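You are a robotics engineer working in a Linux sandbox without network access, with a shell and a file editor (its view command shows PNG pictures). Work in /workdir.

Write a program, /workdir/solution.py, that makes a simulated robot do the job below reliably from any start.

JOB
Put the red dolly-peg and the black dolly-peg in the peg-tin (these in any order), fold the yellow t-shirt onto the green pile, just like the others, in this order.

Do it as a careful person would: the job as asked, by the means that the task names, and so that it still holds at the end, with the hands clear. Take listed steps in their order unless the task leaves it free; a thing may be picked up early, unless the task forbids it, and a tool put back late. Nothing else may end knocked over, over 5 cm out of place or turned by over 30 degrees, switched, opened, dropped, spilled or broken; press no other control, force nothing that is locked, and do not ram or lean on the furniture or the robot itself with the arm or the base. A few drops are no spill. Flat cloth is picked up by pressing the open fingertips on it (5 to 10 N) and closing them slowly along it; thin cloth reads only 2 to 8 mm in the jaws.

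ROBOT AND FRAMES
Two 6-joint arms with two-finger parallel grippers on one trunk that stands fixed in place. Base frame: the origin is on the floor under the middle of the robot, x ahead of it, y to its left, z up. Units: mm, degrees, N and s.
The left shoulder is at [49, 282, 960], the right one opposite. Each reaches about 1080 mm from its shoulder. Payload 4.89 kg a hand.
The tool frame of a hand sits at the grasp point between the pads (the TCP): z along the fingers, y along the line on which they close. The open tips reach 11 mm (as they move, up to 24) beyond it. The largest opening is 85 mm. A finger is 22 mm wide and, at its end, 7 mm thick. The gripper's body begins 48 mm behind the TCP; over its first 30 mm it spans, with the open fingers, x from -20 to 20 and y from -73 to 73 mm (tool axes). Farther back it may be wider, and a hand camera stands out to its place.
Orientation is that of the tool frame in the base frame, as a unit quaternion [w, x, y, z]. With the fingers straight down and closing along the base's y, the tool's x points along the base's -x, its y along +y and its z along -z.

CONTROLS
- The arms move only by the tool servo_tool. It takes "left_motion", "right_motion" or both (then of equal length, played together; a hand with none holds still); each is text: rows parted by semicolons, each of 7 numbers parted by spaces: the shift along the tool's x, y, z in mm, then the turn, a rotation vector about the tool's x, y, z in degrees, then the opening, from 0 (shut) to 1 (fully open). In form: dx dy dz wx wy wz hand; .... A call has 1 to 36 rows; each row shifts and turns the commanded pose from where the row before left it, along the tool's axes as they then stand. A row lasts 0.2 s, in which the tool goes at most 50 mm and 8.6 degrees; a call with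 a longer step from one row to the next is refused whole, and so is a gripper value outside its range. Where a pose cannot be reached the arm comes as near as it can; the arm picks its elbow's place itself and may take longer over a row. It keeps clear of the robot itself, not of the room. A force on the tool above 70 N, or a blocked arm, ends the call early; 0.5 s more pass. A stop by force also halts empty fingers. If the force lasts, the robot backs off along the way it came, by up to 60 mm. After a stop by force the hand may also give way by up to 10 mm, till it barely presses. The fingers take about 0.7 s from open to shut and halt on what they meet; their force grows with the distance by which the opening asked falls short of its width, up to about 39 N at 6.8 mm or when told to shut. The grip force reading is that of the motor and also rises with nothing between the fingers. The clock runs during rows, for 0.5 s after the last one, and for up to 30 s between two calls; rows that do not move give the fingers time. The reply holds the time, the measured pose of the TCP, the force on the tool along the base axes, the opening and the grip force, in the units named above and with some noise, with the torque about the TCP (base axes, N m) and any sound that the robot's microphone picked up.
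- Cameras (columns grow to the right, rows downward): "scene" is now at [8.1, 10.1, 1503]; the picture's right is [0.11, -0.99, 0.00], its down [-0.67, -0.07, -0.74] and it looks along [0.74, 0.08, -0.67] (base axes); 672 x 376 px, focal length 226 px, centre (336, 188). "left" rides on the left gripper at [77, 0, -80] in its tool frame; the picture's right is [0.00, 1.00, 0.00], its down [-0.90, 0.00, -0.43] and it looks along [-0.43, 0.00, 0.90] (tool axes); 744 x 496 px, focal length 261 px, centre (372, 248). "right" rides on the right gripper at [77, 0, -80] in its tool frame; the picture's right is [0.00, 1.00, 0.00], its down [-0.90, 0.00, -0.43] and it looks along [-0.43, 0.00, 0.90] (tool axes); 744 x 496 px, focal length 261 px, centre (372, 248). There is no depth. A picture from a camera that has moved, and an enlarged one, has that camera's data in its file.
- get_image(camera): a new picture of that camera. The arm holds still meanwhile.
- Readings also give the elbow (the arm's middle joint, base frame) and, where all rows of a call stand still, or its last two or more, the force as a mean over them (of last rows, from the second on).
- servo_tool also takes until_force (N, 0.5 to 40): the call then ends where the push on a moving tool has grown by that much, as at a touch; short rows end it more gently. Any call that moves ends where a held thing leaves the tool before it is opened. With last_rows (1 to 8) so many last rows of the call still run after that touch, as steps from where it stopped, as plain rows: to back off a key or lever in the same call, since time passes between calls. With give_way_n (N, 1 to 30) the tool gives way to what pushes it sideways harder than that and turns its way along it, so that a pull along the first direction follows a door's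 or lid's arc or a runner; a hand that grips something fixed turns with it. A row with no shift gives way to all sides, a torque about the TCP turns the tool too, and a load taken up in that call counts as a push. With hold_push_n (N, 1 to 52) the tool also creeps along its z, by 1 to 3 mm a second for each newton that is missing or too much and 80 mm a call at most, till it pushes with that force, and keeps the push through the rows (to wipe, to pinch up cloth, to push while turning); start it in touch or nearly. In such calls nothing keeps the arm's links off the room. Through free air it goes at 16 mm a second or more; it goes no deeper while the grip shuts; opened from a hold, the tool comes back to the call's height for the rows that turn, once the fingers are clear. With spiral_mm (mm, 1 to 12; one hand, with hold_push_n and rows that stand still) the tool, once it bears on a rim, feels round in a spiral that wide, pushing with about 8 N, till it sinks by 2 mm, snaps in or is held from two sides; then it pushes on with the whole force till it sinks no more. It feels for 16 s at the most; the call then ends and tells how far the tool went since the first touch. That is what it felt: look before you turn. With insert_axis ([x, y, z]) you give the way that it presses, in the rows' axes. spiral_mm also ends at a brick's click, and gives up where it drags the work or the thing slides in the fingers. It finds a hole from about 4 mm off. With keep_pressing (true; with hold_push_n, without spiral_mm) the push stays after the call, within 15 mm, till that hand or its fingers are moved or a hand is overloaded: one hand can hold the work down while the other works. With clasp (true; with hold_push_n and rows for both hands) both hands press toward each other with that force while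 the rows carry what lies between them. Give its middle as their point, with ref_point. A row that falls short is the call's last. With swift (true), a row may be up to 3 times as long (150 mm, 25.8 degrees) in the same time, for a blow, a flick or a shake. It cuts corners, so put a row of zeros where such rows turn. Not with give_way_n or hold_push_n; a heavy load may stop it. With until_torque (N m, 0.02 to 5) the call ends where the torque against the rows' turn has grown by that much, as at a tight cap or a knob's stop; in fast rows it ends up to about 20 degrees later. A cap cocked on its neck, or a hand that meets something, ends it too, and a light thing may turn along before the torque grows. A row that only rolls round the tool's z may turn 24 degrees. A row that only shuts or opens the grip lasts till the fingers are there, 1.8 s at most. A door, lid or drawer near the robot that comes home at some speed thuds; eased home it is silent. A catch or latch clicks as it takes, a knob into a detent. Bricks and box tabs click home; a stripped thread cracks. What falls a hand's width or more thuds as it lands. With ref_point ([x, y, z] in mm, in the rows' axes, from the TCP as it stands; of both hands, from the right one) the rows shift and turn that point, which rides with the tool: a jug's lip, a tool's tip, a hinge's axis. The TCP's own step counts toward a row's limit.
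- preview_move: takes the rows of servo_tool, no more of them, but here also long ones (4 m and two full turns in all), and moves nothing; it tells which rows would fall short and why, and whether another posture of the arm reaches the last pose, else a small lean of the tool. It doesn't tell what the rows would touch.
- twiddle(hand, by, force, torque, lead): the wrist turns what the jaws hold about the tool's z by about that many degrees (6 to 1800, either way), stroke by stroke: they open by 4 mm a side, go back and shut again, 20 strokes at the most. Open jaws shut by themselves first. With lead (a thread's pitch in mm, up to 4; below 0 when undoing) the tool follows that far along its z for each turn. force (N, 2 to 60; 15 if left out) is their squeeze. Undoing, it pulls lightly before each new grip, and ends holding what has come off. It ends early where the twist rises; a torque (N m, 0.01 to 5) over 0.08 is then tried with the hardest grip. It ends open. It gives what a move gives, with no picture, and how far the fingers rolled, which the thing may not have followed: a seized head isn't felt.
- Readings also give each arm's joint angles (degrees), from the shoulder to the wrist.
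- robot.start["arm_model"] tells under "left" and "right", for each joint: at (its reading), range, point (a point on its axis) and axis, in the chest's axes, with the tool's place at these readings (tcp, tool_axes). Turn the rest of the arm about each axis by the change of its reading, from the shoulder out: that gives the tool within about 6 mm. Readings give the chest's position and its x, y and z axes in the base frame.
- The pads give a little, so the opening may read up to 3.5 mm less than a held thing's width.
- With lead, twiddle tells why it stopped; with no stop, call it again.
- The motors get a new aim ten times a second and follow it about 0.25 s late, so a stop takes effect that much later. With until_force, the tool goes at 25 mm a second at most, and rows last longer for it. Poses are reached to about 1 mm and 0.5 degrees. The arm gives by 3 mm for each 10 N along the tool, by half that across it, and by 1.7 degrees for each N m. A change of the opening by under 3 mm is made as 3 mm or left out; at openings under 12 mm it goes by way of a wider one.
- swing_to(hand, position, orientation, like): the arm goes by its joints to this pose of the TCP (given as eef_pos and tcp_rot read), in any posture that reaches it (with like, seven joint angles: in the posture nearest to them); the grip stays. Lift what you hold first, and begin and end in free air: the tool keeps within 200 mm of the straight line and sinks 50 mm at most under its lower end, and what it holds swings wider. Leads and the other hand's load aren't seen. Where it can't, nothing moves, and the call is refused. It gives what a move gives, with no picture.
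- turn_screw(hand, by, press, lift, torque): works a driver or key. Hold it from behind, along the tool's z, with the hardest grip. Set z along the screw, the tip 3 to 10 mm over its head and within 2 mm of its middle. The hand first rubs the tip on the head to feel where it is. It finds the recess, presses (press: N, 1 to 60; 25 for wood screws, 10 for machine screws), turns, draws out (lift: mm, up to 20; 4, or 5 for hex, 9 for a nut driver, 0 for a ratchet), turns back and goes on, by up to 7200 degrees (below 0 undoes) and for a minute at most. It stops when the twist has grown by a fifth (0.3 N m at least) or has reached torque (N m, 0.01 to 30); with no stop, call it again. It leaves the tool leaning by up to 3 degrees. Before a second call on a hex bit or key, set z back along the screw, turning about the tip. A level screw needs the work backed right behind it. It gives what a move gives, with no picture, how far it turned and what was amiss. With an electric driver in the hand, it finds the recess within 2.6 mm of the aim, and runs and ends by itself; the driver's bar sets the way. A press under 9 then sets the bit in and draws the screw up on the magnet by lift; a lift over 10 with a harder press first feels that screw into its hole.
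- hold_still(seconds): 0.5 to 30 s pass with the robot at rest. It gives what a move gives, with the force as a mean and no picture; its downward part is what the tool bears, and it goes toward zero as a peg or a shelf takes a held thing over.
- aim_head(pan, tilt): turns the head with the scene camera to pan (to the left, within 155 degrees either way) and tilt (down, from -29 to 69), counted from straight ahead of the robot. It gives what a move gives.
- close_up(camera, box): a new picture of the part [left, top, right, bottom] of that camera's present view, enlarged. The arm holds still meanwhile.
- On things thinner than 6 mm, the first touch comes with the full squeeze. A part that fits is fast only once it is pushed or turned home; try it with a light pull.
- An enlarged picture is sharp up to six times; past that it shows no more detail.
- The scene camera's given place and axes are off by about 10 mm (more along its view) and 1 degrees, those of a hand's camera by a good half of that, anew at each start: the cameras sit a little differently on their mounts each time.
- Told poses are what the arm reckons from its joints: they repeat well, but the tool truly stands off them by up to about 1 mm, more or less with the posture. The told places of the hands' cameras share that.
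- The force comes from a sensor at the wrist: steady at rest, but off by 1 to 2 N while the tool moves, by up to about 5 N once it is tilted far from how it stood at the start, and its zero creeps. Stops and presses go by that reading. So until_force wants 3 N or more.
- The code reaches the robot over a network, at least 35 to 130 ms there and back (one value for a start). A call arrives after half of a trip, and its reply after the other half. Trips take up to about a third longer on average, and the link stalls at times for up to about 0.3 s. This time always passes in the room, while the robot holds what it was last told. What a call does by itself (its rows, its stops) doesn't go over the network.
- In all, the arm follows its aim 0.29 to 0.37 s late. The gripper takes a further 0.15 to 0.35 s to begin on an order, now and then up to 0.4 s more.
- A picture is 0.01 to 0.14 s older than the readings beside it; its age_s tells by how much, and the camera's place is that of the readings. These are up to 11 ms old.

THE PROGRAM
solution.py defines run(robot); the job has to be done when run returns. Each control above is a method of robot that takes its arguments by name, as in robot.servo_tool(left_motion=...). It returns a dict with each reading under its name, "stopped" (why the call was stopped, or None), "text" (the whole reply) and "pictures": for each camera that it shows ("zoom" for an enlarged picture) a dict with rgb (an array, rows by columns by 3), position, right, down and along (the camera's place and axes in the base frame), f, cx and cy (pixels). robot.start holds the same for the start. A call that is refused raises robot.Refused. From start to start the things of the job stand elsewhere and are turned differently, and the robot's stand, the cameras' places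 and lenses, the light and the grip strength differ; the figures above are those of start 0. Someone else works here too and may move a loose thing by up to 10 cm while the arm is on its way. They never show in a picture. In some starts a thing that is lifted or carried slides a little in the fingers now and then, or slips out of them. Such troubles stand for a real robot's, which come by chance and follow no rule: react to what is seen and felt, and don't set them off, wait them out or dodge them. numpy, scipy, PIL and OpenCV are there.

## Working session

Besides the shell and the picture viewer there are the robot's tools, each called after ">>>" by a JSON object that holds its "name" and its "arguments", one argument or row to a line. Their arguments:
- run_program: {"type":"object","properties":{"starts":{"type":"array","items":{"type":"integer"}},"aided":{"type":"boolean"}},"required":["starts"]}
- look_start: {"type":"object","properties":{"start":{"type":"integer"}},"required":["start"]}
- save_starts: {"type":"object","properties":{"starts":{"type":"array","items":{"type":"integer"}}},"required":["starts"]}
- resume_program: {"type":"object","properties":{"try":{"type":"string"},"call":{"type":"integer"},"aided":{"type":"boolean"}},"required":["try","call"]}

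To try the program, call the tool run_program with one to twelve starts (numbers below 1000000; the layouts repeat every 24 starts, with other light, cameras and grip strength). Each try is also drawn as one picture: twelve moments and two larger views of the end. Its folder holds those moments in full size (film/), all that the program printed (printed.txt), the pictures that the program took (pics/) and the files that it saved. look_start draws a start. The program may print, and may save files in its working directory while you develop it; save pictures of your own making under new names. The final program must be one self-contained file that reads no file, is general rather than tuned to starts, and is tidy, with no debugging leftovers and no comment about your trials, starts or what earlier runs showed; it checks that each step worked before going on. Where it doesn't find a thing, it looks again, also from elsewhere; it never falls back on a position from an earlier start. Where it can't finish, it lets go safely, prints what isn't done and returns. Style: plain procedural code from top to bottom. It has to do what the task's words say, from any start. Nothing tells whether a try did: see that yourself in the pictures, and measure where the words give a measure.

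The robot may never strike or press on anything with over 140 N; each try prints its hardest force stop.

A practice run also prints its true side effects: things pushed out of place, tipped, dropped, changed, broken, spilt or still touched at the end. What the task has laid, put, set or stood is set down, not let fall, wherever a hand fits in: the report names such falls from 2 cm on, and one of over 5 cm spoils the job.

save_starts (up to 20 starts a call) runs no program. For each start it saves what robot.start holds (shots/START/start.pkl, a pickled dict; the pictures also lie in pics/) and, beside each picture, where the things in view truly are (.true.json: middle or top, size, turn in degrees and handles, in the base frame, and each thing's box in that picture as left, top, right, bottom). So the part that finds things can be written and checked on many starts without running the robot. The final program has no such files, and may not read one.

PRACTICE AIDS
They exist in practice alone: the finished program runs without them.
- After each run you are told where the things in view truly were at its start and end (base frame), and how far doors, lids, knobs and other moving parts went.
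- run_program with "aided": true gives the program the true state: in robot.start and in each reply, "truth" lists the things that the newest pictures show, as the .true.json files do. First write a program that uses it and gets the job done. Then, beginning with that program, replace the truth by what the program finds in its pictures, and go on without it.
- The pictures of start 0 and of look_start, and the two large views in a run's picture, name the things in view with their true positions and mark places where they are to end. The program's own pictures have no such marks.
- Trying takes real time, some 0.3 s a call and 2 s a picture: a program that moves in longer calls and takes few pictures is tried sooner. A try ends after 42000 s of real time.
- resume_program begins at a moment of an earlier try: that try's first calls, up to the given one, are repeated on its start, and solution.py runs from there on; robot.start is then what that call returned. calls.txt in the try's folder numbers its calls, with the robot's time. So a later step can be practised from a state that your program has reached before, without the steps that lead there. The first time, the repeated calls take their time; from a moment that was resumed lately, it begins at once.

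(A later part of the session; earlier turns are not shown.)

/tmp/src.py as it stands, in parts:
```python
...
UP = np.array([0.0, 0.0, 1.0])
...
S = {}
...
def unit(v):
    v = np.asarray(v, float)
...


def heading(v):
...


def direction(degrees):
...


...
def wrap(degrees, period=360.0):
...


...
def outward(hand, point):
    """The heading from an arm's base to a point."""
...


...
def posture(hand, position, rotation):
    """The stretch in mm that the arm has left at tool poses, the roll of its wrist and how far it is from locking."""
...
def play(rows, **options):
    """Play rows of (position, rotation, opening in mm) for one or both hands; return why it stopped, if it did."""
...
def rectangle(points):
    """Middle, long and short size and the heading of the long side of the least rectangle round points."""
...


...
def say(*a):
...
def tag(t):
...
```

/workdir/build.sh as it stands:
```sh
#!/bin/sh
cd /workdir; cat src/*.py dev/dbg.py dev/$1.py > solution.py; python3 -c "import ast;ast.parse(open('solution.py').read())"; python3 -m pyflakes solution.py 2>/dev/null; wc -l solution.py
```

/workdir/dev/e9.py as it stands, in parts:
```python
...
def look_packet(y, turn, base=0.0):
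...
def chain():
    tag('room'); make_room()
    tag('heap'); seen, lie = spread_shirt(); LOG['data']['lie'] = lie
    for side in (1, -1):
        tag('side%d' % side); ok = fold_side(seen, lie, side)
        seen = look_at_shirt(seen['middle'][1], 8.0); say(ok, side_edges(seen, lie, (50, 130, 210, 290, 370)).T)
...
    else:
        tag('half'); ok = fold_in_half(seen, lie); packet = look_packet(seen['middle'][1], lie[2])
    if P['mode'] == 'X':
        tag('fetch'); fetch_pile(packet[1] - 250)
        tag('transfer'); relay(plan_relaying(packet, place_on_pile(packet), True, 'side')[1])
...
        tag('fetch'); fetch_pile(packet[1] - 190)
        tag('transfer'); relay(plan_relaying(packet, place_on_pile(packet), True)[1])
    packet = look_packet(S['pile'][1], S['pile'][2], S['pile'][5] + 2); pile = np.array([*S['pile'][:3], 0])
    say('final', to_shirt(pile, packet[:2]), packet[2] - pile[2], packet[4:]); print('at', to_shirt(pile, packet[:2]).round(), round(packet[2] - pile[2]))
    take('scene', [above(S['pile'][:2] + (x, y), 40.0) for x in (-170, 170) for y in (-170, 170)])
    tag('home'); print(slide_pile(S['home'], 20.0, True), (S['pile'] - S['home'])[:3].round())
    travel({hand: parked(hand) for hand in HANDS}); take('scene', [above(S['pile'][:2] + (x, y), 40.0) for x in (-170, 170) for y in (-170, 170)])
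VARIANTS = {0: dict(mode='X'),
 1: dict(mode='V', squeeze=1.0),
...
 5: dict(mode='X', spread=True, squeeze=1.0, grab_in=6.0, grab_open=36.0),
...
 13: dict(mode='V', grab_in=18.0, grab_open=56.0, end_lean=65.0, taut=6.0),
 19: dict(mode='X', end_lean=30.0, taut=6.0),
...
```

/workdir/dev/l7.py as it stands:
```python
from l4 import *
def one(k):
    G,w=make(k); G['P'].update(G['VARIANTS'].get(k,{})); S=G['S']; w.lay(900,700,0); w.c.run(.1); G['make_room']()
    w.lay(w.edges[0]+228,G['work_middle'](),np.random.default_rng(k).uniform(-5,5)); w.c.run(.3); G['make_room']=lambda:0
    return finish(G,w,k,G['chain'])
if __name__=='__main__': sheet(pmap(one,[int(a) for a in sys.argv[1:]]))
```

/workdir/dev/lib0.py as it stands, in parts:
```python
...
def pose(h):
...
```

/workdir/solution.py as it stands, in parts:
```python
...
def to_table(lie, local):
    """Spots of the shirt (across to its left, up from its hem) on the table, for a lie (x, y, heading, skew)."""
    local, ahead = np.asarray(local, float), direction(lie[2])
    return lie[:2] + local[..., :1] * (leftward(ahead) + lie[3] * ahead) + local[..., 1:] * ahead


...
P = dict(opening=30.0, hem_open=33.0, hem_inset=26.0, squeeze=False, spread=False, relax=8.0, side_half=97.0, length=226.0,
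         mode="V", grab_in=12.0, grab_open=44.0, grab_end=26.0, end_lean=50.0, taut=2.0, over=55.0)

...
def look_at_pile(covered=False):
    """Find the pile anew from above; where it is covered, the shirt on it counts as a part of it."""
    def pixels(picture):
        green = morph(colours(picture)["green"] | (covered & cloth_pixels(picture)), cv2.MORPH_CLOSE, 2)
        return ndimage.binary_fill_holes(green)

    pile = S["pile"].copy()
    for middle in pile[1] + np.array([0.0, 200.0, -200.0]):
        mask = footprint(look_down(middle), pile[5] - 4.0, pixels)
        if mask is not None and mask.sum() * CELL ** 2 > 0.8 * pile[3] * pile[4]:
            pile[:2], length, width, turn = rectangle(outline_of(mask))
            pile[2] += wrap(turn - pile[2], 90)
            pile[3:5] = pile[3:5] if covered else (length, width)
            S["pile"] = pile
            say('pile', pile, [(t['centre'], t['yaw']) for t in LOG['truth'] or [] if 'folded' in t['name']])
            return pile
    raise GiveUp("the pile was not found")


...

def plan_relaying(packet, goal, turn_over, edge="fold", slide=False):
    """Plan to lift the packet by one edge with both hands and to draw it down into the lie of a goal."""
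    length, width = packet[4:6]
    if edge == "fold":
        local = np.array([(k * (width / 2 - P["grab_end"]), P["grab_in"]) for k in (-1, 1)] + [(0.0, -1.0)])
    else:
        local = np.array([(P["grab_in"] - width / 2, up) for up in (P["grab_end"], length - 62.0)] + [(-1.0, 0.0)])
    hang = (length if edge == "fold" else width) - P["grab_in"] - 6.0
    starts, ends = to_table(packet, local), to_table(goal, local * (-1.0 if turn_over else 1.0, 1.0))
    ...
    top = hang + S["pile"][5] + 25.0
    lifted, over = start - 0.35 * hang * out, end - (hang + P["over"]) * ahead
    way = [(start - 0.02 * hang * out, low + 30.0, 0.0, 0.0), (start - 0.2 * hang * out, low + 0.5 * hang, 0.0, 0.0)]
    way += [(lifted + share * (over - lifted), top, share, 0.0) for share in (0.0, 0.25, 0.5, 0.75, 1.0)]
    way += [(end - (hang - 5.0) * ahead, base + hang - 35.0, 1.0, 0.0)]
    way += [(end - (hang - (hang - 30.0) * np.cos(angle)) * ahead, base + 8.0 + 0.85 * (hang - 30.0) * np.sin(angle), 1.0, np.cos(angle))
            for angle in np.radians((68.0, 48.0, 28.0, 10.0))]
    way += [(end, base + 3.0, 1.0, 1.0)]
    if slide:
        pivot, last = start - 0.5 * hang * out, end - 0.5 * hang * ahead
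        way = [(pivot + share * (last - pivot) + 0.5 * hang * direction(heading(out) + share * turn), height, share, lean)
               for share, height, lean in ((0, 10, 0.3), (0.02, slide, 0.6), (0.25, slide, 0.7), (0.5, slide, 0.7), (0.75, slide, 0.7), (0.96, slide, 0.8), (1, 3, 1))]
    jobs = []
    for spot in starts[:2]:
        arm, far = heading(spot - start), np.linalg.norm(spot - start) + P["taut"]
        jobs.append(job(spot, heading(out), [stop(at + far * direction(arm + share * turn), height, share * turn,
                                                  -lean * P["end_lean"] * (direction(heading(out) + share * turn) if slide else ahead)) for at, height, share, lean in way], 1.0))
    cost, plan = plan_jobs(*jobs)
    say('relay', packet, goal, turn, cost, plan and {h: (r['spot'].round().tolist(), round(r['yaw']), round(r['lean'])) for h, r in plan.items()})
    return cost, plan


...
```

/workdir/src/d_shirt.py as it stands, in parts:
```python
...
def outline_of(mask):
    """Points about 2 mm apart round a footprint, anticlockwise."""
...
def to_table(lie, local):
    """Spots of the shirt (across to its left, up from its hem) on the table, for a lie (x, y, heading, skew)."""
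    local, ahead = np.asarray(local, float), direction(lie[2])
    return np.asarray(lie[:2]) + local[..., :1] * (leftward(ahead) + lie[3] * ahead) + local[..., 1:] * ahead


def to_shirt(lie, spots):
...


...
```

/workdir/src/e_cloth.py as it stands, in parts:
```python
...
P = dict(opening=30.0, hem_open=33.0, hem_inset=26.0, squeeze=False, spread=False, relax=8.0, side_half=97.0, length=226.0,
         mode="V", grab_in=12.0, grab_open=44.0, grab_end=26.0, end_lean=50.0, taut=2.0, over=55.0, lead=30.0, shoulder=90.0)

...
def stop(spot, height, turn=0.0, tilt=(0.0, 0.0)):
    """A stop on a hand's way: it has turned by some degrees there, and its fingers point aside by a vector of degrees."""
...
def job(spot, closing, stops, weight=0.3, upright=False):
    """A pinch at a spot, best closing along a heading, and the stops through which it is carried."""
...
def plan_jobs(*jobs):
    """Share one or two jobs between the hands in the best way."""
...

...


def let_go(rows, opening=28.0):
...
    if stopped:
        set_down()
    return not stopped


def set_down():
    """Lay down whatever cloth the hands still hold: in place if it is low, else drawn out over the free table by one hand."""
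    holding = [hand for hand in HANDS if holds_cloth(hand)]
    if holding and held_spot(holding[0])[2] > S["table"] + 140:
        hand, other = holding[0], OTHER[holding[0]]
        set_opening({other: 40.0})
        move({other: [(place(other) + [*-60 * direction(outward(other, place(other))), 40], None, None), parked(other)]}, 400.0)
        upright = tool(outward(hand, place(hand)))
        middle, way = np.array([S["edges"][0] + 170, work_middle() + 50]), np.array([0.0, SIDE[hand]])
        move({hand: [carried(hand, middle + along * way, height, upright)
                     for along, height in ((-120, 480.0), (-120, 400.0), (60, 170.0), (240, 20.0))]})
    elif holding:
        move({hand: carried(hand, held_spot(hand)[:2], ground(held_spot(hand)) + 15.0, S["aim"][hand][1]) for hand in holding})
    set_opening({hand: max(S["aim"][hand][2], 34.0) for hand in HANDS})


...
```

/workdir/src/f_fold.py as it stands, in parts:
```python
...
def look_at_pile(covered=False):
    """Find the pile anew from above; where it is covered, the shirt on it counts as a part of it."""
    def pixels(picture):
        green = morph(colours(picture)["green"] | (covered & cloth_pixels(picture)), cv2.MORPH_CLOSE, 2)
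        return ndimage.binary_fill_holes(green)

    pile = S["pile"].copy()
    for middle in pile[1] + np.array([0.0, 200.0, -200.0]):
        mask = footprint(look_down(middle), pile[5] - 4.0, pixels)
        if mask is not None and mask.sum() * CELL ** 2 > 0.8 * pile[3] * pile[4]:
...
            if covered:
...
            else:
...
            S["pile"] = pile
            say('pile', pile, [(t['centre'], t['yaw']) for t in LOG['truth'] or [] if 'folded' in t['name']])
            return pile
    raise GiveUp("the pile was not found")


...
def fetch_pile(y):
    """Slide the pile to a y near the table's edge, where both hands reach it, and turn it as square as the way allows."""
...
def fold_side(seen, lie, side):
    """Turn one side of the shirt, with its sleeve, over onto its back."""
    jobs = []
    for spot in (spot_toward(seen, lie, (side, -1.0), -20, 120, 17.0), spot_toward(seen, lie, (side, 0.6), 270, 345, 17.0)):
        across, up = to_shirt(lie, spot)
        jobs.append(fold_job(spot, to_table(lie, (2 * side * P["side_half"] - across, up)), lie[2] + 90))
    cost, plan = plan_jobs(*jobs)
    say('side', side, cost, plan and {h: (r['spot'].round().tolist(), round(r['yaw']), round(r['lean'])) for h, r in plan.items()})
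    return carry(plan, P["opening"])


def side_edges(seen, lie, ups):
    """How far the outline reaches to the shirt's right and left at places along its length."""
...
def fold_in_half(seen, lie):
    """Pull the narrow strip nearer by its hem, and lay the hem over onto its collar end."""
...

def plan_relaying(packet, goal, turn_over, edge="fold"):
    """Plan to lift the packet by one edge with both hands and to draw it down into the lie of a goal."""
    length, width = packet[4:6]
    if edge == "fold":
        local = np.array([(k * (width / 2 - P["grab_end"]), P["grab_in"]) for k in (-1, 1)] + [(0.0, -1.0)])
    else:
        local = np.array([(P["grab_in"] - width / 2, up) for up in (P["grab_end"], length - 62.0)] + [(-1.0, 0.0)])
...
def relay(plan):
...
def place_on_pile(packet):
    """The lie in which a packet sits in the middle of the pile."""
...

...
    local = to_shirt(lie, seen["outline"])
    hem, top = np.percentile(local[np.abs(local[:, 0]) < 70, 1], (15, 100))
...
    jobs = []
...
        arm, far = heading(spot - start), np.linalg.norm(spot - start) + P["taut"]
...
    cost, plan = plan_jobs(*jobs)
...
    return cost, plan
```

View /workdir/v/a.png

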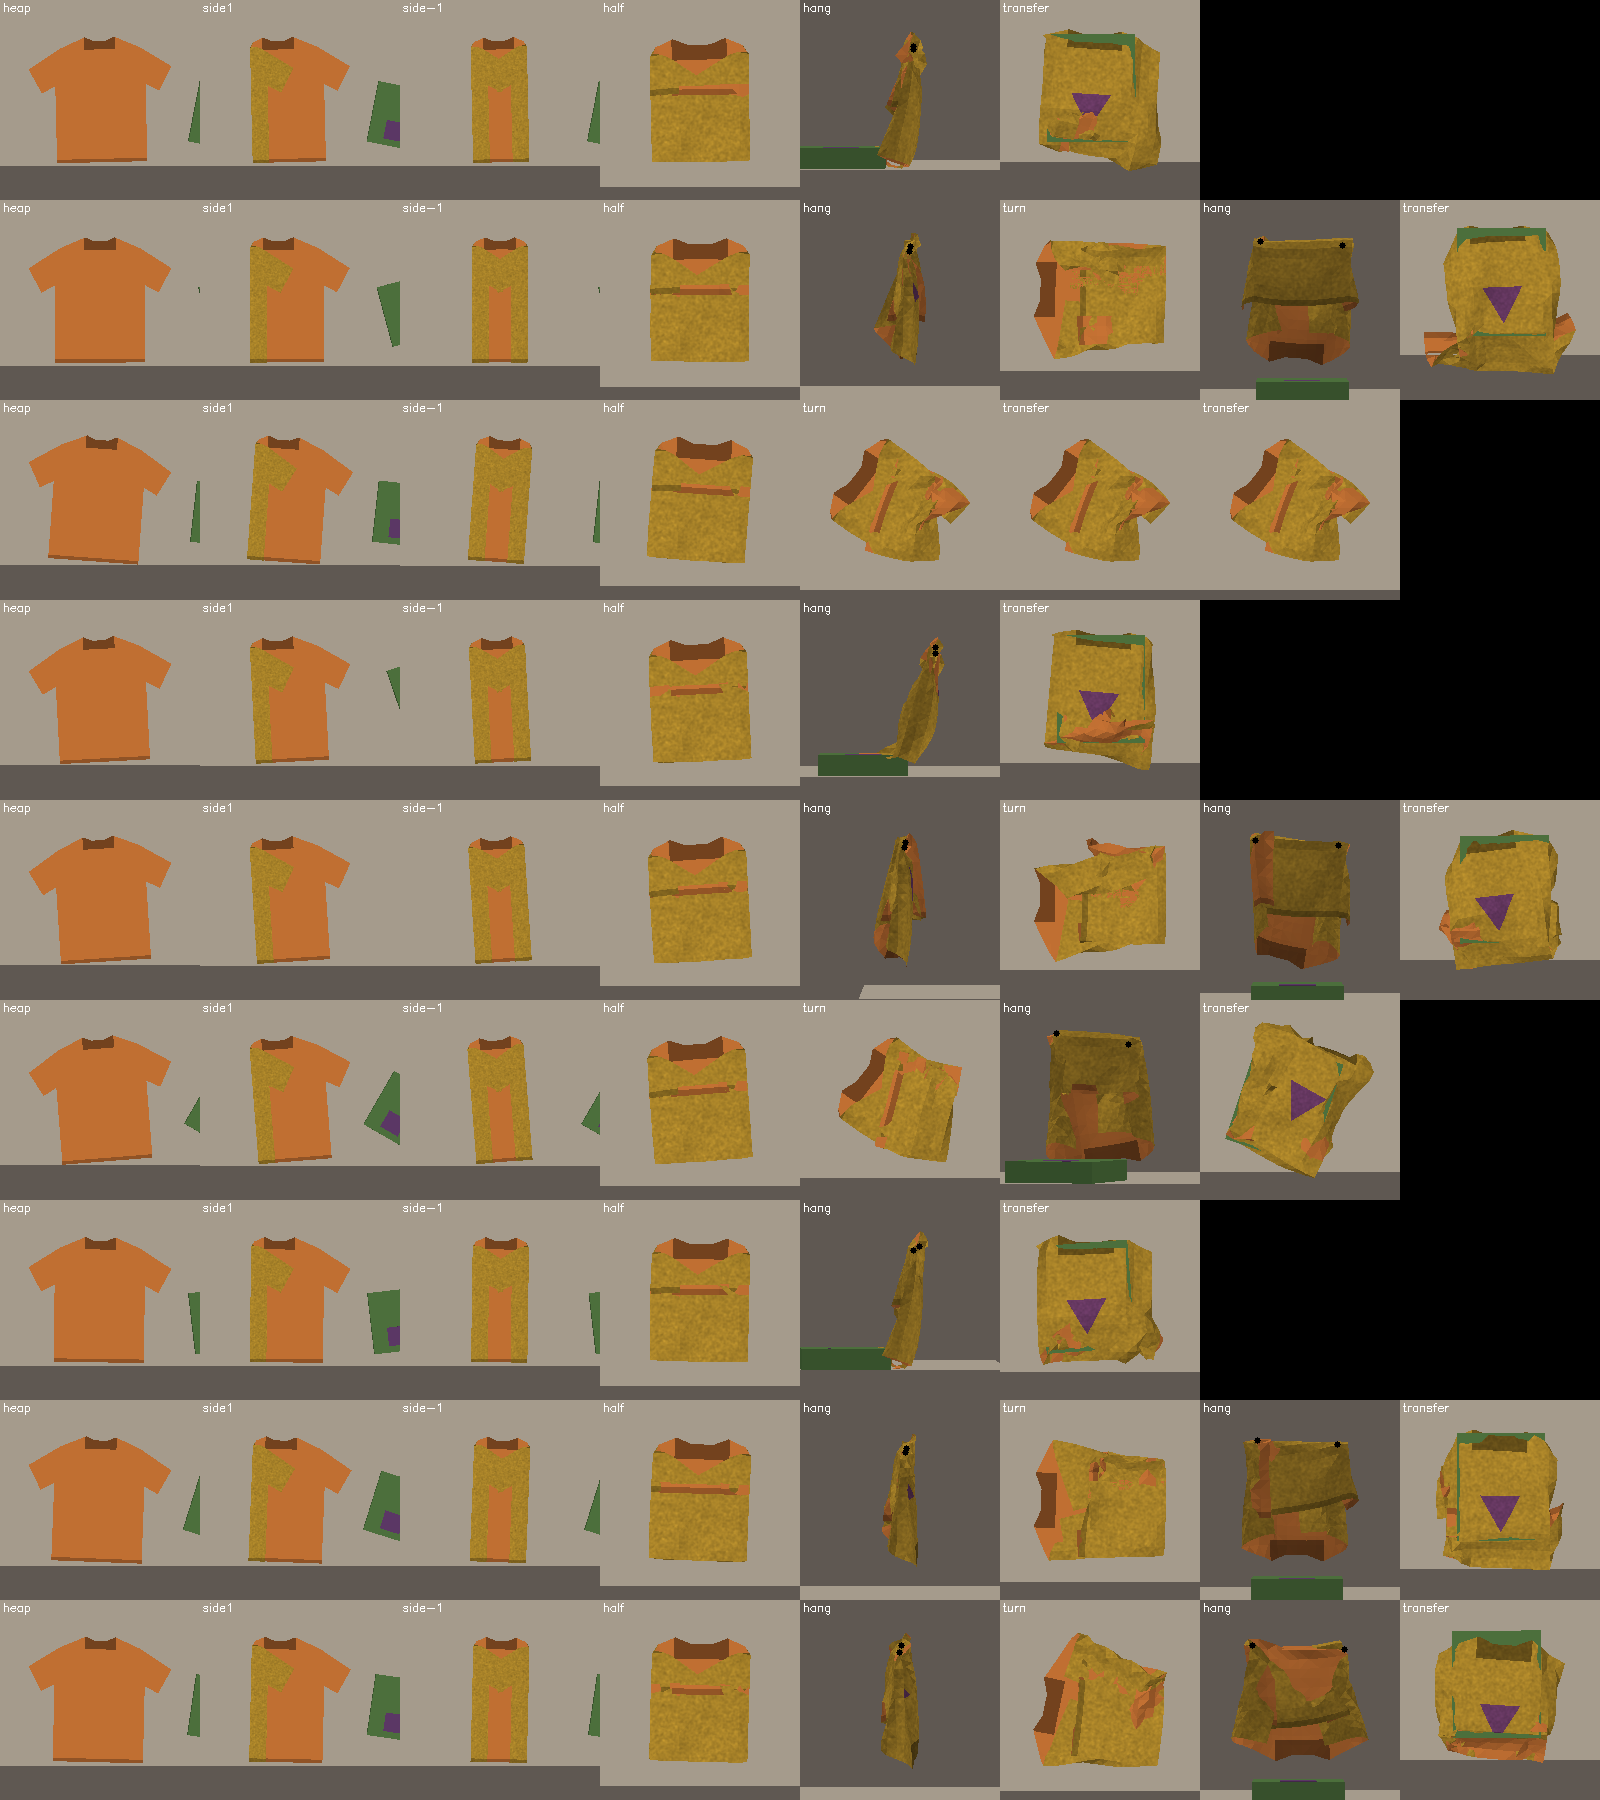

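```bash
cd /workdir && python - <<'E'
s=open('src/e_cloth.py').read()
old=s[s.index("def let_go("):s.index("def set_down(")]
new='''def drawn_back(hand, pose, distance, opening):
    """A pose with the fingers open and drawn back out of the cloth, within the arm's reach."""
    position = pose[0] - distance * unit(pose[1][:, 2] - 0.3 * UP)
    position[:2] -= np.clip(6.0 - posture(hand, position, pose[1])[0], 0, 40) * direction(outward(hand, position))
    return position, pose[1], opening


def let_go(rows, opening=28.0):
    """Play rows for the hands, then open the fingers and draw them back; tell whether that went as meant."""
    stopped = play({hand: rows[hand] + [drawn_back(hand, rows[hand][-1], distance, opening) for distance in (0.0, 12.0, 40.0, 70.0)]
                    for hand in rows})
    if stopped:
        set_down()
    return not stopped


'''
s=s.replace(old,new)
open('src/e_cloth.py','w').write(s)
s=open('src/f_fold.py').read()
s=s.replace('''            pile[:2], length, width, turn = rectangle(outline_of(mask))
            pile[2] += wrap(turn - pile[2], 90)
            pile[3:5] = pile[3:5] if covered else (length, width)
''','''            middle, length, width, turn = rectangle(outline_of(mask))
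            turn = wrap(turn - pile[2], 90)
            if covered:
                offset = np.clip(to_shirt([*pile[:3], 0.0], middle), -25, 25), np.clip(turn, -8, 8)
                offset = S.setdefault("cover", offset)
                pile[2] += turn - offset[1]
                pile[:2] = to_table([*middle, pile[2], 0.0], -offset[0])
            else:
                pile[:5] = *middle, pile[2] + turn, length, width
''')
a=s.index("    if slide:\n"); b=s.index("    jobs = []\n    for spot in starts[:2]:")
s=s[:a]+s[b:]
s=s.replace('edge="fold", slide=False)','edge="fold")').replace("(direction(heading(out) + share * turn) if slide else ahead))","ahead)")
s+='''

def plan_stacking(seen, lie, turn):
    """Plan to lift the strip by its shoulders, to lay its hem half on the pile and its collar half back over that."""
    local = to_shirt(lie, seen["outline"])
    hem, top = np.percentile(local[np.abs(local[:, 0]) < 70, 1], (15, 100))
    right, left = side_edges(seen, lie, [top - 70])[0]
    starts = to_table(lie, [(right + 25, top - 40), (left - 25, top - 40)])
    hang, upper = top - 40 - hem, P["length"] - 40.0
    lower = hang - upper - 10.0
    out, ahead = direction(lie[2]), direction(S["pile"][2] + turn)
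    start, fold = starts.mean(0), S["pile"][:2] - P["length"] / 2 * ahead
    turn = wrap(heading(-ahead) - lie[2])
    base, lifted, over = S["pile"][5] + 2.0, start - 0.55 * hang * out, fold + (lower + P["lead"]) * ahead
    way = [(start - 0.02 * hang * out, 30.0, 0.0, 0.0), (start - 0.3 * hang * out, 0.55 * hang, 0.0, 0.0)]
    way += [(lifted + share * (over - lifted), hang + base + 25.0, share, 0.0) for share in (0.0, 0.25, 0.5, 0.75, 1.0)]
    way += [(fold + (lower + P["lead"] - 45 - share * (lower - 15)) * ahead, base + hang - 30.0 - share * (lower - 15), 1.0, 0.0) for share in (0.0, 0.5, 1.0)]
    way += [(fold + upper * np.cos(angle) * ahead, base + 10.0 + 0.8 * upper * np.sin(angle), 1.0, np.cos(angle))
            for angle in np.radians((75.0, 50.0, 28.0, 10.0))]
    way += [(fold + upper * ahead, base + 8.0, 1.0, 1.0)]
    jobs = []
    for spot in starts:
        arm, far = heading(spot - start), np.linalg.norm(spot - start) + P["taut"]
        jobs.append(job(spot, lie[2] + P["shoulder"], [stop(at + far * direction(arm + share * turn), height, share * turn,
                                                            -lean * 25.0 * ahead) for at, height, share, lean in way], 0.3, True))
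    cost, plan = plan_jobs(*jobs)
    say('stack', hem, top, turn, cost, plan and {h: (r['spot'].round().tolist(), round(r['yaw']), round(r['lean'])) for h, r in plan.items()})
    return cost, plan
'''
open('src/f_fold.py','w').write(s)
s=open('src/e_cloth.py').read()
s=s.replace("over=55.0)","over=55.0, lead=30.0, shoulder=90.0)")
open('src/e_cloth.py','w').write(s)
s=open('src/d_shirt.py').read()
s=s.replace("    return lie[:2] + local[..., :1]","    return np.asarray(lie[:2]) + local[..., :1]")
open('src/d_shirt.py','w').write(s)
s=open('dev/e9.py').read()
a=s.index("    tag('half')"); b=s.index("    packet = look_packet(S['pile'][1]")
s=s[:a]+'''    if P['mode'] == 'S':
        tag('fetch'); fetch_pile(seen['middle'][1] - 235)
        tag('transfer'); relay(plan_stacking(seen, lie, 180.0)[1])
    else:
        tag('half'); ok = fold_in_half(seen, lie); packet = look_packet(seen['middle'][1], lie[2])
    if P['mode'] == 'X':
        tag('fetch'); fetch_pile(packet[1] - 250)
        tag('transfer'); relay(plan_relaying(packet, place_on_pile(packet), True, 'side')[1])
    elif P['mode'] == 'V':
        tag('turn'); goal = np.array([S['edges'][0] + 150, 20.0, 90.0, 0.0])
        relay(plan_relaying(packet, goal, False)[1]); packet = look_packet(goal[1] + 110, 90.0)
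        tag('fetch'); fetch_pile(packet[1] - 190)
        tag('transfer'); relay(plan_relaying(packet, place_on_pile(packet), True)[1])
'''+s[b:]
a=s.index("VARIANTS = ")
s=s[:a]+'''VARIANTS = {0: dict(mode='X'),
 1: dict(mode='V', squeeze=1.0),
 9: dict(mode='S', squeeze=3.0),
 5: dict(mode='X', spread=True, squeeze=1.0, grab_in=6.0, grab_open=36.0),
 3: dict(mode='V', spread=True, squeeze=3.0, grab_in=5.0, grab_open=34.0, grab_end=20.0),
 10: dict(mode='S', grab_open=34.0),
 13: dict(mode='V', grab_in=18.0, grab_open=56.0, end_lean=65.0, taut=6.0),
 19: dict(mode='X', end_lean=30.0, taut=6.0),
 20: dict(mode='V', taut=6.0, over=30.0, grab_end=34.0, end_lean=30.0),
 22: dict(mode='X', spread=True, grab_in=18.0, grab_open=56.0)}
'''
open('dev/e9.py','w').write(s)
E
time python dev/l7.py 9 10 0 3 20 22; grep -h WARN /tmp/log{0,3,9,10,20,22}.txt | head -30; grep stack /tmp/log9.txt /tmp/log10.txt
```

```text
transfer [180. 215.]; at [   5. -112.] 0
True [-11.  12.   1.]
10 real 16 active 23 x 148 []
transfer [190. 211.]; at [  14. -108.] -8
True [3. 8. 0.]
9 real 18 active 27 x 59 []
half [236. 185.]; transfer [228. 197.]; at [  -6. -133.] 0
True [ 4.  6. -1.]
0 real 25 active 26 x 441 []
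half [235. 186.]; turn [252. 202.]; transfer [231. 203.]; at [ -29. -136.] 16
True [-8.  9.  2.]
3 real 42 active 46 x 306 [('reach', 'right', 'turn')]
half [234. 186.]; turn [256. 201.]; transfer [232. 179.]; at [ -14. -140.] 11
True [-7.  0.  1.]
20 real 38 active 38 x 142 [('reach', 'right', 'turn')]
half [237. 186.]; transfer [241. 189.]; at [   6. -135.] 0
True [-5. -2. -0.]
22 real 25 active 25 x 52 []
   WARN reach right [812.7, 25.1, 793.0] [147.3, 165.6, 0.6]
   WARN reach right [811.2, 12.5, 782.4] [160.0, 165.5, 0.6]
   WARN reach right [808.5, -2.8, 784.8] [170.6, 166.0, 0.5]
   WARN reach right [804.1, -23.7, 802.8] [186.1, 168.8, 0.5]
   WARN reach right [799.4, -46.2, 822.1] [201.5, 171.9, 0.5]
   WARN reach right [789.7, -51.1, 858.3] [215.9, 172.6, 0.5]
   WARN reach right [774.9, -57.3, 914.9] [233.1, 169.6, 0.5]
   WARN reach right [801.9, 85.4, 869.3] [125.3, 165.5, 0.8]
   WARN reach right [800.0, 75.1, 860.5] [152.6, 165.4, 0.8]
   WARN reach right [798.5, 64.9, 846.6] [171.0, 165.1, 0.8]
   WARN reach right [797.7, 54.7, 823.1] [178.4, 165.2, 0.7]
   WARN reach right [781.4, -15.5, 800.3] [214.7, 166.6, 0.6]
   WARN reach right [770.8, -37.6, 817.6] [237.8, 168.5, 0.6]
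   WARN reach right [761.4, -42.7, 853.5] [256.2, 168.9, 0.6]
   WARN reach right [746.2, -50.2, 913.4] [282.6, 167.5, 0.6]
/tmp/log9.txt:   stack 1.2 429.4 -3.9 270.1 {'right': ([996.0, -59.0], 39, 0), 'left': ([987.0, 81.0], 19, 20)}
/tmp/log10.txt:   stack 1.9 430.0 -6.4 270.3 {'right': ([997.0, -7.0], 40, 0), 'left': ([986.0, 133.0], 20, 20)}
real	1m27.818s
user	2m44.895s
sys	0m0.665s
```

View /workdir/v/a.png

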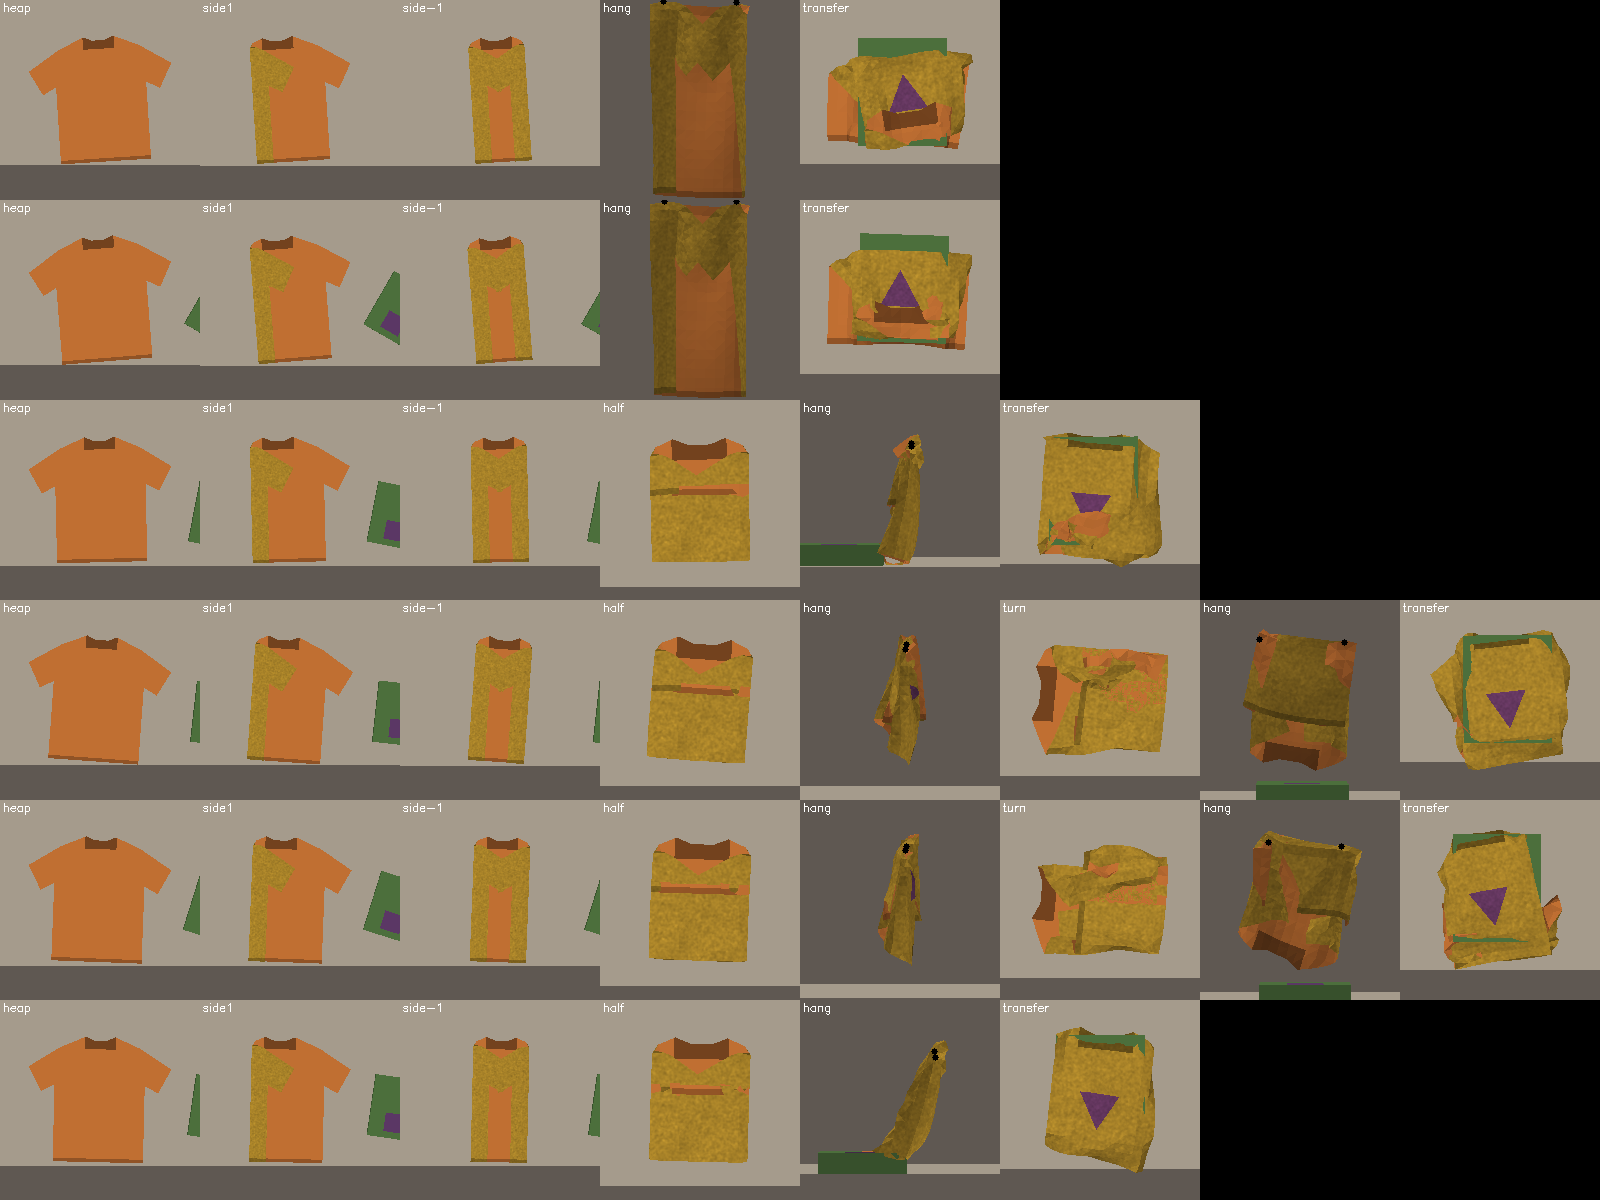

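```bash
cd /workdir && ./build.sh e9 && python -c "import ast;ast.parse(open('solution.py').read())" && python -m pyflakes solution.py 2>/dev/null | head
```

```text
1693 solution.py
```

>>> {"name": "run_program", "arguments": {
  "starts": [0,1,3,5,9,10,13,19,20,22],
  "aided": true
}}

```text
start 0: the program ran to its end; ended at 281 s after 146 calls; force stops 0; side effects: none; picture: runs/013_start0/film.png
truly, at the start (base frame, mm): red dolly-peg middle [729.0, 54.0, 748.0], turned 180.0 degrees; peg tin top [1048.0, -340.0, 744.0], turned -94.0 degrees; black dolly-peg middle [738.0, -31.0, 748.0], turned 94.0 degrees; yellow harvest t-shirt middle [835.0, 323.0, 766.0], its own corners (two of the hem, then the upper outer ends) [[850.0, 312.0, 741.0], [835.0, 377.0, 741.0], [825.0, 418.0, 745.0], [876.0, 233.0, 741.0]], the middle of its top edge [869.0, 433.0, 741.0], 24% lying open; folded harvest t-shirt middle [765.0, -362.0, 771.0], turned -101.0 degrees; folded harvest t-shirt middle [763.0, -362.0, 750.0], turned -104.0 degrees
truly, at the end (base frame, mm): red dolly-peg middle [1073.0, -337.0, 752.0], turned 82.0 degrees; peg tin top [1048.0, -340.0, 744.0], turned -94.0 degrees; black dolly-peg middle [1054.0, -333.0, 752.0], turned 84.0 degrees; yellow harvest t-shirt middle [720.0, -350.0, 797.0], its own corners (two of the hem, then the upper outer ends) [[736.0, -351.0, 790.0], [664.0, -362.0, 783.0], [752.0, -338.0, 785.0], [771.0, -406.0, 787.0]], the middle of its top edge [861.0, -373.0, 783.0], 31% lying open
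half [238. 175.]; transfer [236. 181.]; at [   6. -121.] -3
True [-4.  5. -2.]
real 5796

start 1: the program ran to its end; ended at 351 s after 165 calls; force stops 0; side effects: none; picture: runs/013_start1/film.png
truly, at the start (base frame, mm): red dolly-peg middle [721.0, 0.0, 748.0], turned 8.0 degrees; peg tin top [1100.0, -369.0, 744.0], turned -96.0 degrees; black dolly-peg middle [698.0, -199.0, 748.0], turned -150.0 degrees; yellow harvest t-shirt middle [828.0, 282.0, 766.0], its own corners (two of the hem, then the upper outer ends) [[847.0, 281.0, 741.0], [797.0, 325.0, 741.0], [765.0, 353.0, 745.0], [913.0, 232.0, 741.0]], the middle of its top edge [792.0, 391.0, 741.0], 24% lying open; folded harvest t-shirt middle [785.0, -456.0, 771.0], turned -75.0 degrees; folded harvest t-shirt middle [784.0, -447.0, 750.0], turned -77.0 degrees
truly, at the end (base frame, mm): red dolly-peg middle [1114.0, -385.0, 752.0], turned -115.0 degrees; peg tin top [1094.0, -365.0, 744.0], turned -93.0 degrees; black dolly-peg middle [1100.0, -347.0, 752.0], turned 56.0 degrees; yellow harvest t-shirt middle [769.0, -466.0, 792.0], its own corners (two of the hem, then the upper outer ends) [[749.0, -344.0, 766.0], [789.0, -544.0, 741.0], [859.0, -497.0, 788.0], [819.0, -416.0, 785.0]], the middle of its top edge [906.0, -443.0, 767.0], 35% lying open
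half [227. 174.]; turn [236. 195.]; transfer [241. 193.]; at [   5. -123.] -8
True [ 0.  7. -5.]
real 6800

start 3: the program ran to its end; ended at 375 s after 189 calls; force stops 0; side effects: none; picture: runs/013_start3/film.png
truly, at the start (base frame, mm): red dolly-peg middle [721.0, 126.0, 748.0], turned -114.0 degrees; peg tin top [1072.0, -287.0, 744.0], turned -92.0 degrees; black dolly-peg middle [830.0, 236.0, 748.0], turned 10.0 degrees; yellow harvest t-shirt middle [795.0, 479.0, 766.0], its own corners (two of the hem, then the upper outer ends) [[812.0, 472.0, 741.0], [778.0, 529.0, 741.0], [756.0, 565.0, 745.0], [861.0, 406.0, 741.0]], the middle of its top edge [793.0, 594.0, 741.0], 24% lying open; folded harvest t-shirt middle [778.0, -295.0, 771.0], turned -95.0 degrees; folded harvest t-shirt middle [776.0, -296.0, 750.0], turned -98.0 degrees
truly, at the end (base frame, mm): red dolly-peg middle [1091.0, -306.0, 752.0], turned -111.0 degrees; peg tin top [1072.0, -287.0, 744.0], turned -92.0 degrees; black dolly-peg middle [1083.0, -282.0, 752.0], turned 70.0 degrees; yellow harvest t-shirt middle [799.0, -189.0, 763.0], its own corners (two of the hem, then the upper outer ends) [[872.0, -85.0, 767.0], [710.0, -168.0, 752.0], [755.0, -196.0, 769.0], [810.0, -98.0, 747.0]], the middle of its top edge [743.0, -143.0, 748.0], 21% lying open
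half [231. 174.]; turn [246. 217.]; transfer [215. 179.]; at [316. -85.] -6
False [-11.  18.  -3.]
real 6790

start 5: the program ran to its end; ended at 285 s after 145 calls; force stops 0; side effects: none; picture: runs/013_start5/film.png
truly, at the start (base frame, mm): red dolly-peg middle [873.0, -181.0, 748.0], turned 52.0 degrees; peg tin top [1092.0, -479.0, 744.0], turned -109.0 degrees; black dolly-peg middle [689.0, 97.0, 748.0], turned 12.0 degrees; yellow harvest t-shirt middle [763.0, 218.0, 766.0], its own corners (two of the hem, then the upper outer ends) [[776.0, 205.0, 741.0], [767.0, 271.0, 741.0], [761.0, 313.0, 745.0], [795.0, 125.0, 741.0]], the middle of its top edge [807.0, 324.0, 741.0], 24% lying open; folded harvest t-shirt middle [849.0, -488.0, 771.0], turned -71.0 degrees; folded harvest t-shirt middle [847.0, -482.0, 750.0], turned -74.0 degrees
truly, at the end (base frame, mm): red dolly-peg middle [1098.0, -496.0, 752.0], turned 47.0 degrees; peg tin top [1092.0, -479.0, 744.0], turned -110.0 degrees; black dolly-peg middle [1092.0, -461.0, 752.0], turned 44.0 degrees; yellow harvest t-shirt middle [806.0, -485.0, 795.0], its own corners (two of the hem, then the upper outer ends) [[870.0, -417.0, 790.0], [869.0, -487.0, 786.0], [820.0, -414.0, 783.0], [825.0, -440.0, 796.0]], the middle of its top edge [932.0, -458.0, 783.0], 29% lying open
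half [234. 172.]; transfer [233. 178.]; at [   6. -122.] -2
True [-7. 13. -0.]
real 5791

start 9: the program ran to its end; ended at 279 s after 141 calls; force stops 0; side effects: none; picture: runs/013_start9/film.png
truly, at the start (base frame, mm): red dolly-peg middle [680.0, -178.0, 748.0], turned 165.0 degrees; peg tin top [1058.0, -562.0, 744.0], turned -74.0 degrees; black dolly-peg middle [800.0, -306.0, 748.0], turned 20.0 degrees; yellow harvest t-shirt middle [769.0, 73.0, 766.0], its own corners (two of the hem, then the upper outer ends) [[784.0, 61.0, 741.0], [769.0, 126.0, 741.0], [759.0, 167.0, 745.0], [810.0, -17.0, 741.0]], the middle of its top edge [803.0, 182.0, 741.0], 24% lying open
truly, at the end (base frame, mm): red dolly-peg middle [1080.0, -553.0, 752.0], turned -67.0 degrees; peg tin top [1058.0, -562.0, 744.0], turned -74.0 degrees; black dolly-peg middle [1062.0, -559.0, 752.0], turned -69.0 degrees; yellow harvest t-shirt middle [772.0, -706.0, 798.0], its own corners (two of the hem, then the upper outer ends) [[677.0, -744.0, 752.0], [741.0, -594.0, 777.0], [738.0, -665.0, 791.0], [709.0, -733.0, 790.0]], the middle of its top edge [781.0, -706.0, 812.0], 22% lying open
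transfer [162. 192.]; at [   4. -113.] -2
True [-3. 16. 10.]
real 5746

start 10: the program ran to its end; ended at 370 s after 178 calls; force stops 0; side effects: pw pile was pushed out of place; pw tee is still touched; picture: runs/013_start10/film.png
truly, at the start (base frame, mm): red dolly-peg middle [708.0, 195.0, 748.0], turned 50.0 degrees; peg tin top [1075.0, -369.0, 744.0], turned -120.0 degrees; black dolly-peg middle [697.0, -20.0, 748.0], turned 132.0 degrees; yellow harvest t-shirt middle [888.0, 307.0, 766.0], its own corners (two of the hem, then the upper outer ends) [[905.0, 300.0, 741.0], [874.0, 359.0, 741.0], [853.0, 396.0, 745.0], [951.0, 231.0, 741.0]], the middle of its top edge [892.0, 422.0, 741.0], 24% lying open; folded harvest t-shirt middle [784.0, -365.0, 771.0], turned -120.0 degrees; folded harvest t-shirt middle [782.0, -357.0, 750.0], turned -122.0 degrees
truly, at the end (base frame, mm): red dolly-peg middle [1087.0, -395.0, 752.0], turned 42.0 degrees; peg tin top [1075.0, -369.0, 744.0], turned -120.0 degrees; black dolly-peg middle [1090.0, -363.0, 752.0], turned -137.0 degrees; yellow harvest t-shirt middle [818.0, 9.0, 748.0], its own corners (two of the hem, then the upper outer ends) [[598.0, -22.0, 758.0], [601.0, 59.0, 769.0], [878.0, 50.0, 767.0], [923.0, -16.0, 756.0]], the middle of its top edge [1007.0, 18.0, 742.0], 50% lying open; folded harvest t-shirt middle [768.0, -243.0, 771.0], turned -99.0 degrees; folded harvest t-shirt middle [766.0, -246.0, 750.0], turned -104.0 degrees; peg-tin middle [1075.0, -369.0, 760.0], turned -120.0 degrees
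 File "solution.py", line 212, in move
    return play(path(ways, speed), **options)
  File "solution.py", line 161, in play
    reply = note(S["robot"].servo_tool(**texts, **swift, **options))
                 ~~~~~~~~~~~~~~~~~~~~~^^^^^^^^^^^^^^^^^^^^^^^^^^^^^
  File "solution.py", line 1610, in call
    if time.time() - LOG['t0'] > LOG['limit']: raise TimeoutError('dev time limit')
                                               ^^^^^^^^^^^^^^^^^^^^^^^^^^^^^^^^^^^^
TimeoutError: dev time limit

real 7022

start 13: the program ran to its end; ended at 297 s after 154 calls; force stops 0; side effects: none; picture: runs/013_start13/film.png
truly, at the start (base frame, mm): red dolly-peg middle [662.0, -170.0, 748.0], turned -148.0 degrees; peg tin top [1038.0, -514.0, 744.0], turned -127.0 degrees; black dolly-peg middle [728.0, -332.0, 748.0], turned 177.0 degrees; yellow harvest t-shirt middle [834.0, 125.0, 766.0], its own corners (two of the hem, then the upper outer ends) [[848.0, 112.0, 741.0], [840.0, 178.0, 741.0], [834.0, 220.0, 745.0], [866.0, 31.0, 741.0]], the middle of its top edge [880.0, 231.0, 741.0], 24% lying open; folded harvest t-shirt middle [785.0, -525.0, 771.0], turned -67.0 degrees; folded harvest t-shirt middle [782.0, -523.0, 750.0], turned -70.0 degrees
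truly, at the end (base frame, mm): red dolly-peg middle [1038.0, -526.0, 768.0], turned 34.0 degrees; peg tin top [1038.0, -514.0, 744.0], turned -127.0 degrees; black dolly-peg middle [1036.0, -528.0, 752.0], turned -128.0 degrees; yellow harvest t-shirt middle [752.0, -532.0, 796.0], its own corners (two of the hem, then the upper outer ends) [[734.0, -452.0, 783.0], [837.0, -611.0, 786.0], [822.0, -543.0, 782.0], [766.0, -442.0, 782.0]], the middle of its top edge [877.0, -465.0, 783.0], 34% lying open; folded harvest t-shirt middle [785.0, -521.0, 771.0], turned -68.0 degrees
half [228. 182.]; turn [245. 203.]; transfer [246. 198.]; at [  -5. -128.] 4
True [ 5.  9. -2.]
real 5432

start 19: the program ran to its end; ended at 346 s after 173 calls; force stops 0; side effects: none; picture: runs/013_start19/film.png
truly, at the start (base frame, mm): red dolly-peg middle [722.0, 255.0, 748.0], turned -25.0 degrees; peg tin top [1030.0, -147.0, 744.0], turned -74.0 degrees; black dolly-peg middle [681.0, 389.0, 748.0], turned 162.0 degrees; yellow harvest t-shirt middle [817.0, 544.0, 766.0], its own corners (two of the hem, then the upper outer ends) [[835.0, 537.0, 741.0], [801.0, 595.0, 741.0], [780.0, 631.0, 745.0], [883.0, 470.0, 741.0]], the middle of its top edge [818.0, 659.0, 741.0], 24% lying open; folded harvest t-shirt middle [761.0, -195.0, 771.0], turned -82.0 degrees; folded harvest t-shirt middle [761.0, -187.0, 750.0], turned -85.0 degrees
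truly, at the end (base frame, mm): red dolly-peg middle [1052.0, -154.0, 752.0], turned -56.0 degrees; peg tin top [1030.0, -147.0, 744.0], turned -74.0 degrees; black dolly-peg middle [1028.0, -166.0, 752.0], turned -56.0 degrees; yellow harvest t-shirt middle [696.0, -224.0, 792.0], its own corners (two of the hem, then the upper outer ends) [[670.0, -239.0, 787.0], [747.0, -240.0, 787.0], [703.0, -157.0, 788.0], [750.0, -195.0, 788.0]], the middle of its top edge [830.0, -256.0, 783.0], 30% lying open
half [237. 191.]; transfer [225. 183.]; at [  12. -134.] -11
True [-10. -16.   4.]
real 5927

start 20: the program ran to its end; ended at 350 s after 173 calls; force stops 0; side effects: none; picture: runs/013_start20/film.png
truly, at the start (base frame, mm): red dolly-peg middle [713.0, 171.0, 748.0], turned 180.0 degrees; black dolly-peg middle [671.0, 297.0, 748.0], turned 160.0 degrees; yellow harvest t-shirt middle [786.0, 458.0, 766.0], its own corners (two of the hem, then the upper outer ends) [[804.0, 458.0, 741.0], [753.0, 500.0, 741.0], [719.0, 526.0, 745.0], [873.0, 412.0, 741.0]], the middle of its top edge [745.0, 566.0, 741.0], 24% lying open; folded harvest t-shirt middle [846.0, -184.0, 771.0], turned -106.0 degrees; folded harvest t-shirt middle [844.0, -181.0, 750.0], turned -109.0 degrees
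truly, at the end (base frame, mm): red dolly-peg middle [1082.0, -242.0, 753.0], turned -117.0 degrees; peg tin top [1069.0, -255.0, 744.0], turned -92.0 degrees; black dolly-peg middle [1084.0, -274.0, 752.0], turned -116.0 degrees; yellow harvest t-shirt middle [815.0, -165.0, 787.0], its own corners (two of the hem, then the upper outer ends) [[824.0, -81.0, 776.0], [808.0, -258.0, 786.0], [865.0, -251.0, 785.0], [934.0, -79.0, 751.0]], the middle of its top edge [953.0, -200.0, 765.0], 40% lying open
half [236. 172.]; turn [243. 191.]; transfer [243. 213.]; at [  -2. -123.] 5
True [-10.   5.  13.]
real 6105

start 22: the program ran to its end; ended at 405 s after 198 calls; force stops 0; side effects: none; picture: runs/013_start22/film.png
truly, at the start (base frame, mm): red dolly-peg middle [847.0, 186.0, 748.0], turned 1.0 degrees; peg tin top [1074.0, -191.0, 744.0], turned -95.0 degrees; black dolly-peg middle [707.0, 216.0, 748.0], turned 19.0 degrees; yellow harvest t-shirt middle [848.0, 424.0, 766.0], its own corners (two of the hem, then the upper outer ends) [[864.0, 414.0, 741.0], [840.0, 476.0, 741.0], [825.0, 516.0, 745.0], [900.0, 340.0, 741.0]], the middle of its top edge [867.0, 537.0, 741.0], 24% lying open
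truly, at the end (base frame, mm): red dolly-peg middle [1081.0, -193.0, 752.0], turned 64.0 degrees; peg tin top [1074.0, -191.0, 744.0], turned -95.0 degrees; black dolly-peg middle [1094.0, -220.0, 752.0], turned -112.0 degrees; yellow harvest t-shirt middle [818.0, -241.0, 794.0], its own corners (two of the hem, then the upper outer ends) [[886.0, -214.0, 791.0], [859.0, -290.0, 786.0], [855.0, -207.0, 783.0], [869.0, -225.0, 796.0]], the middle of its top edge [951.0, -258.0, 783.0], 31% lying open
half [236. 179.]; transfer [237. 186.]; at [   8. -124.] -2
True [-11. -13.   3.]
real 5961
```

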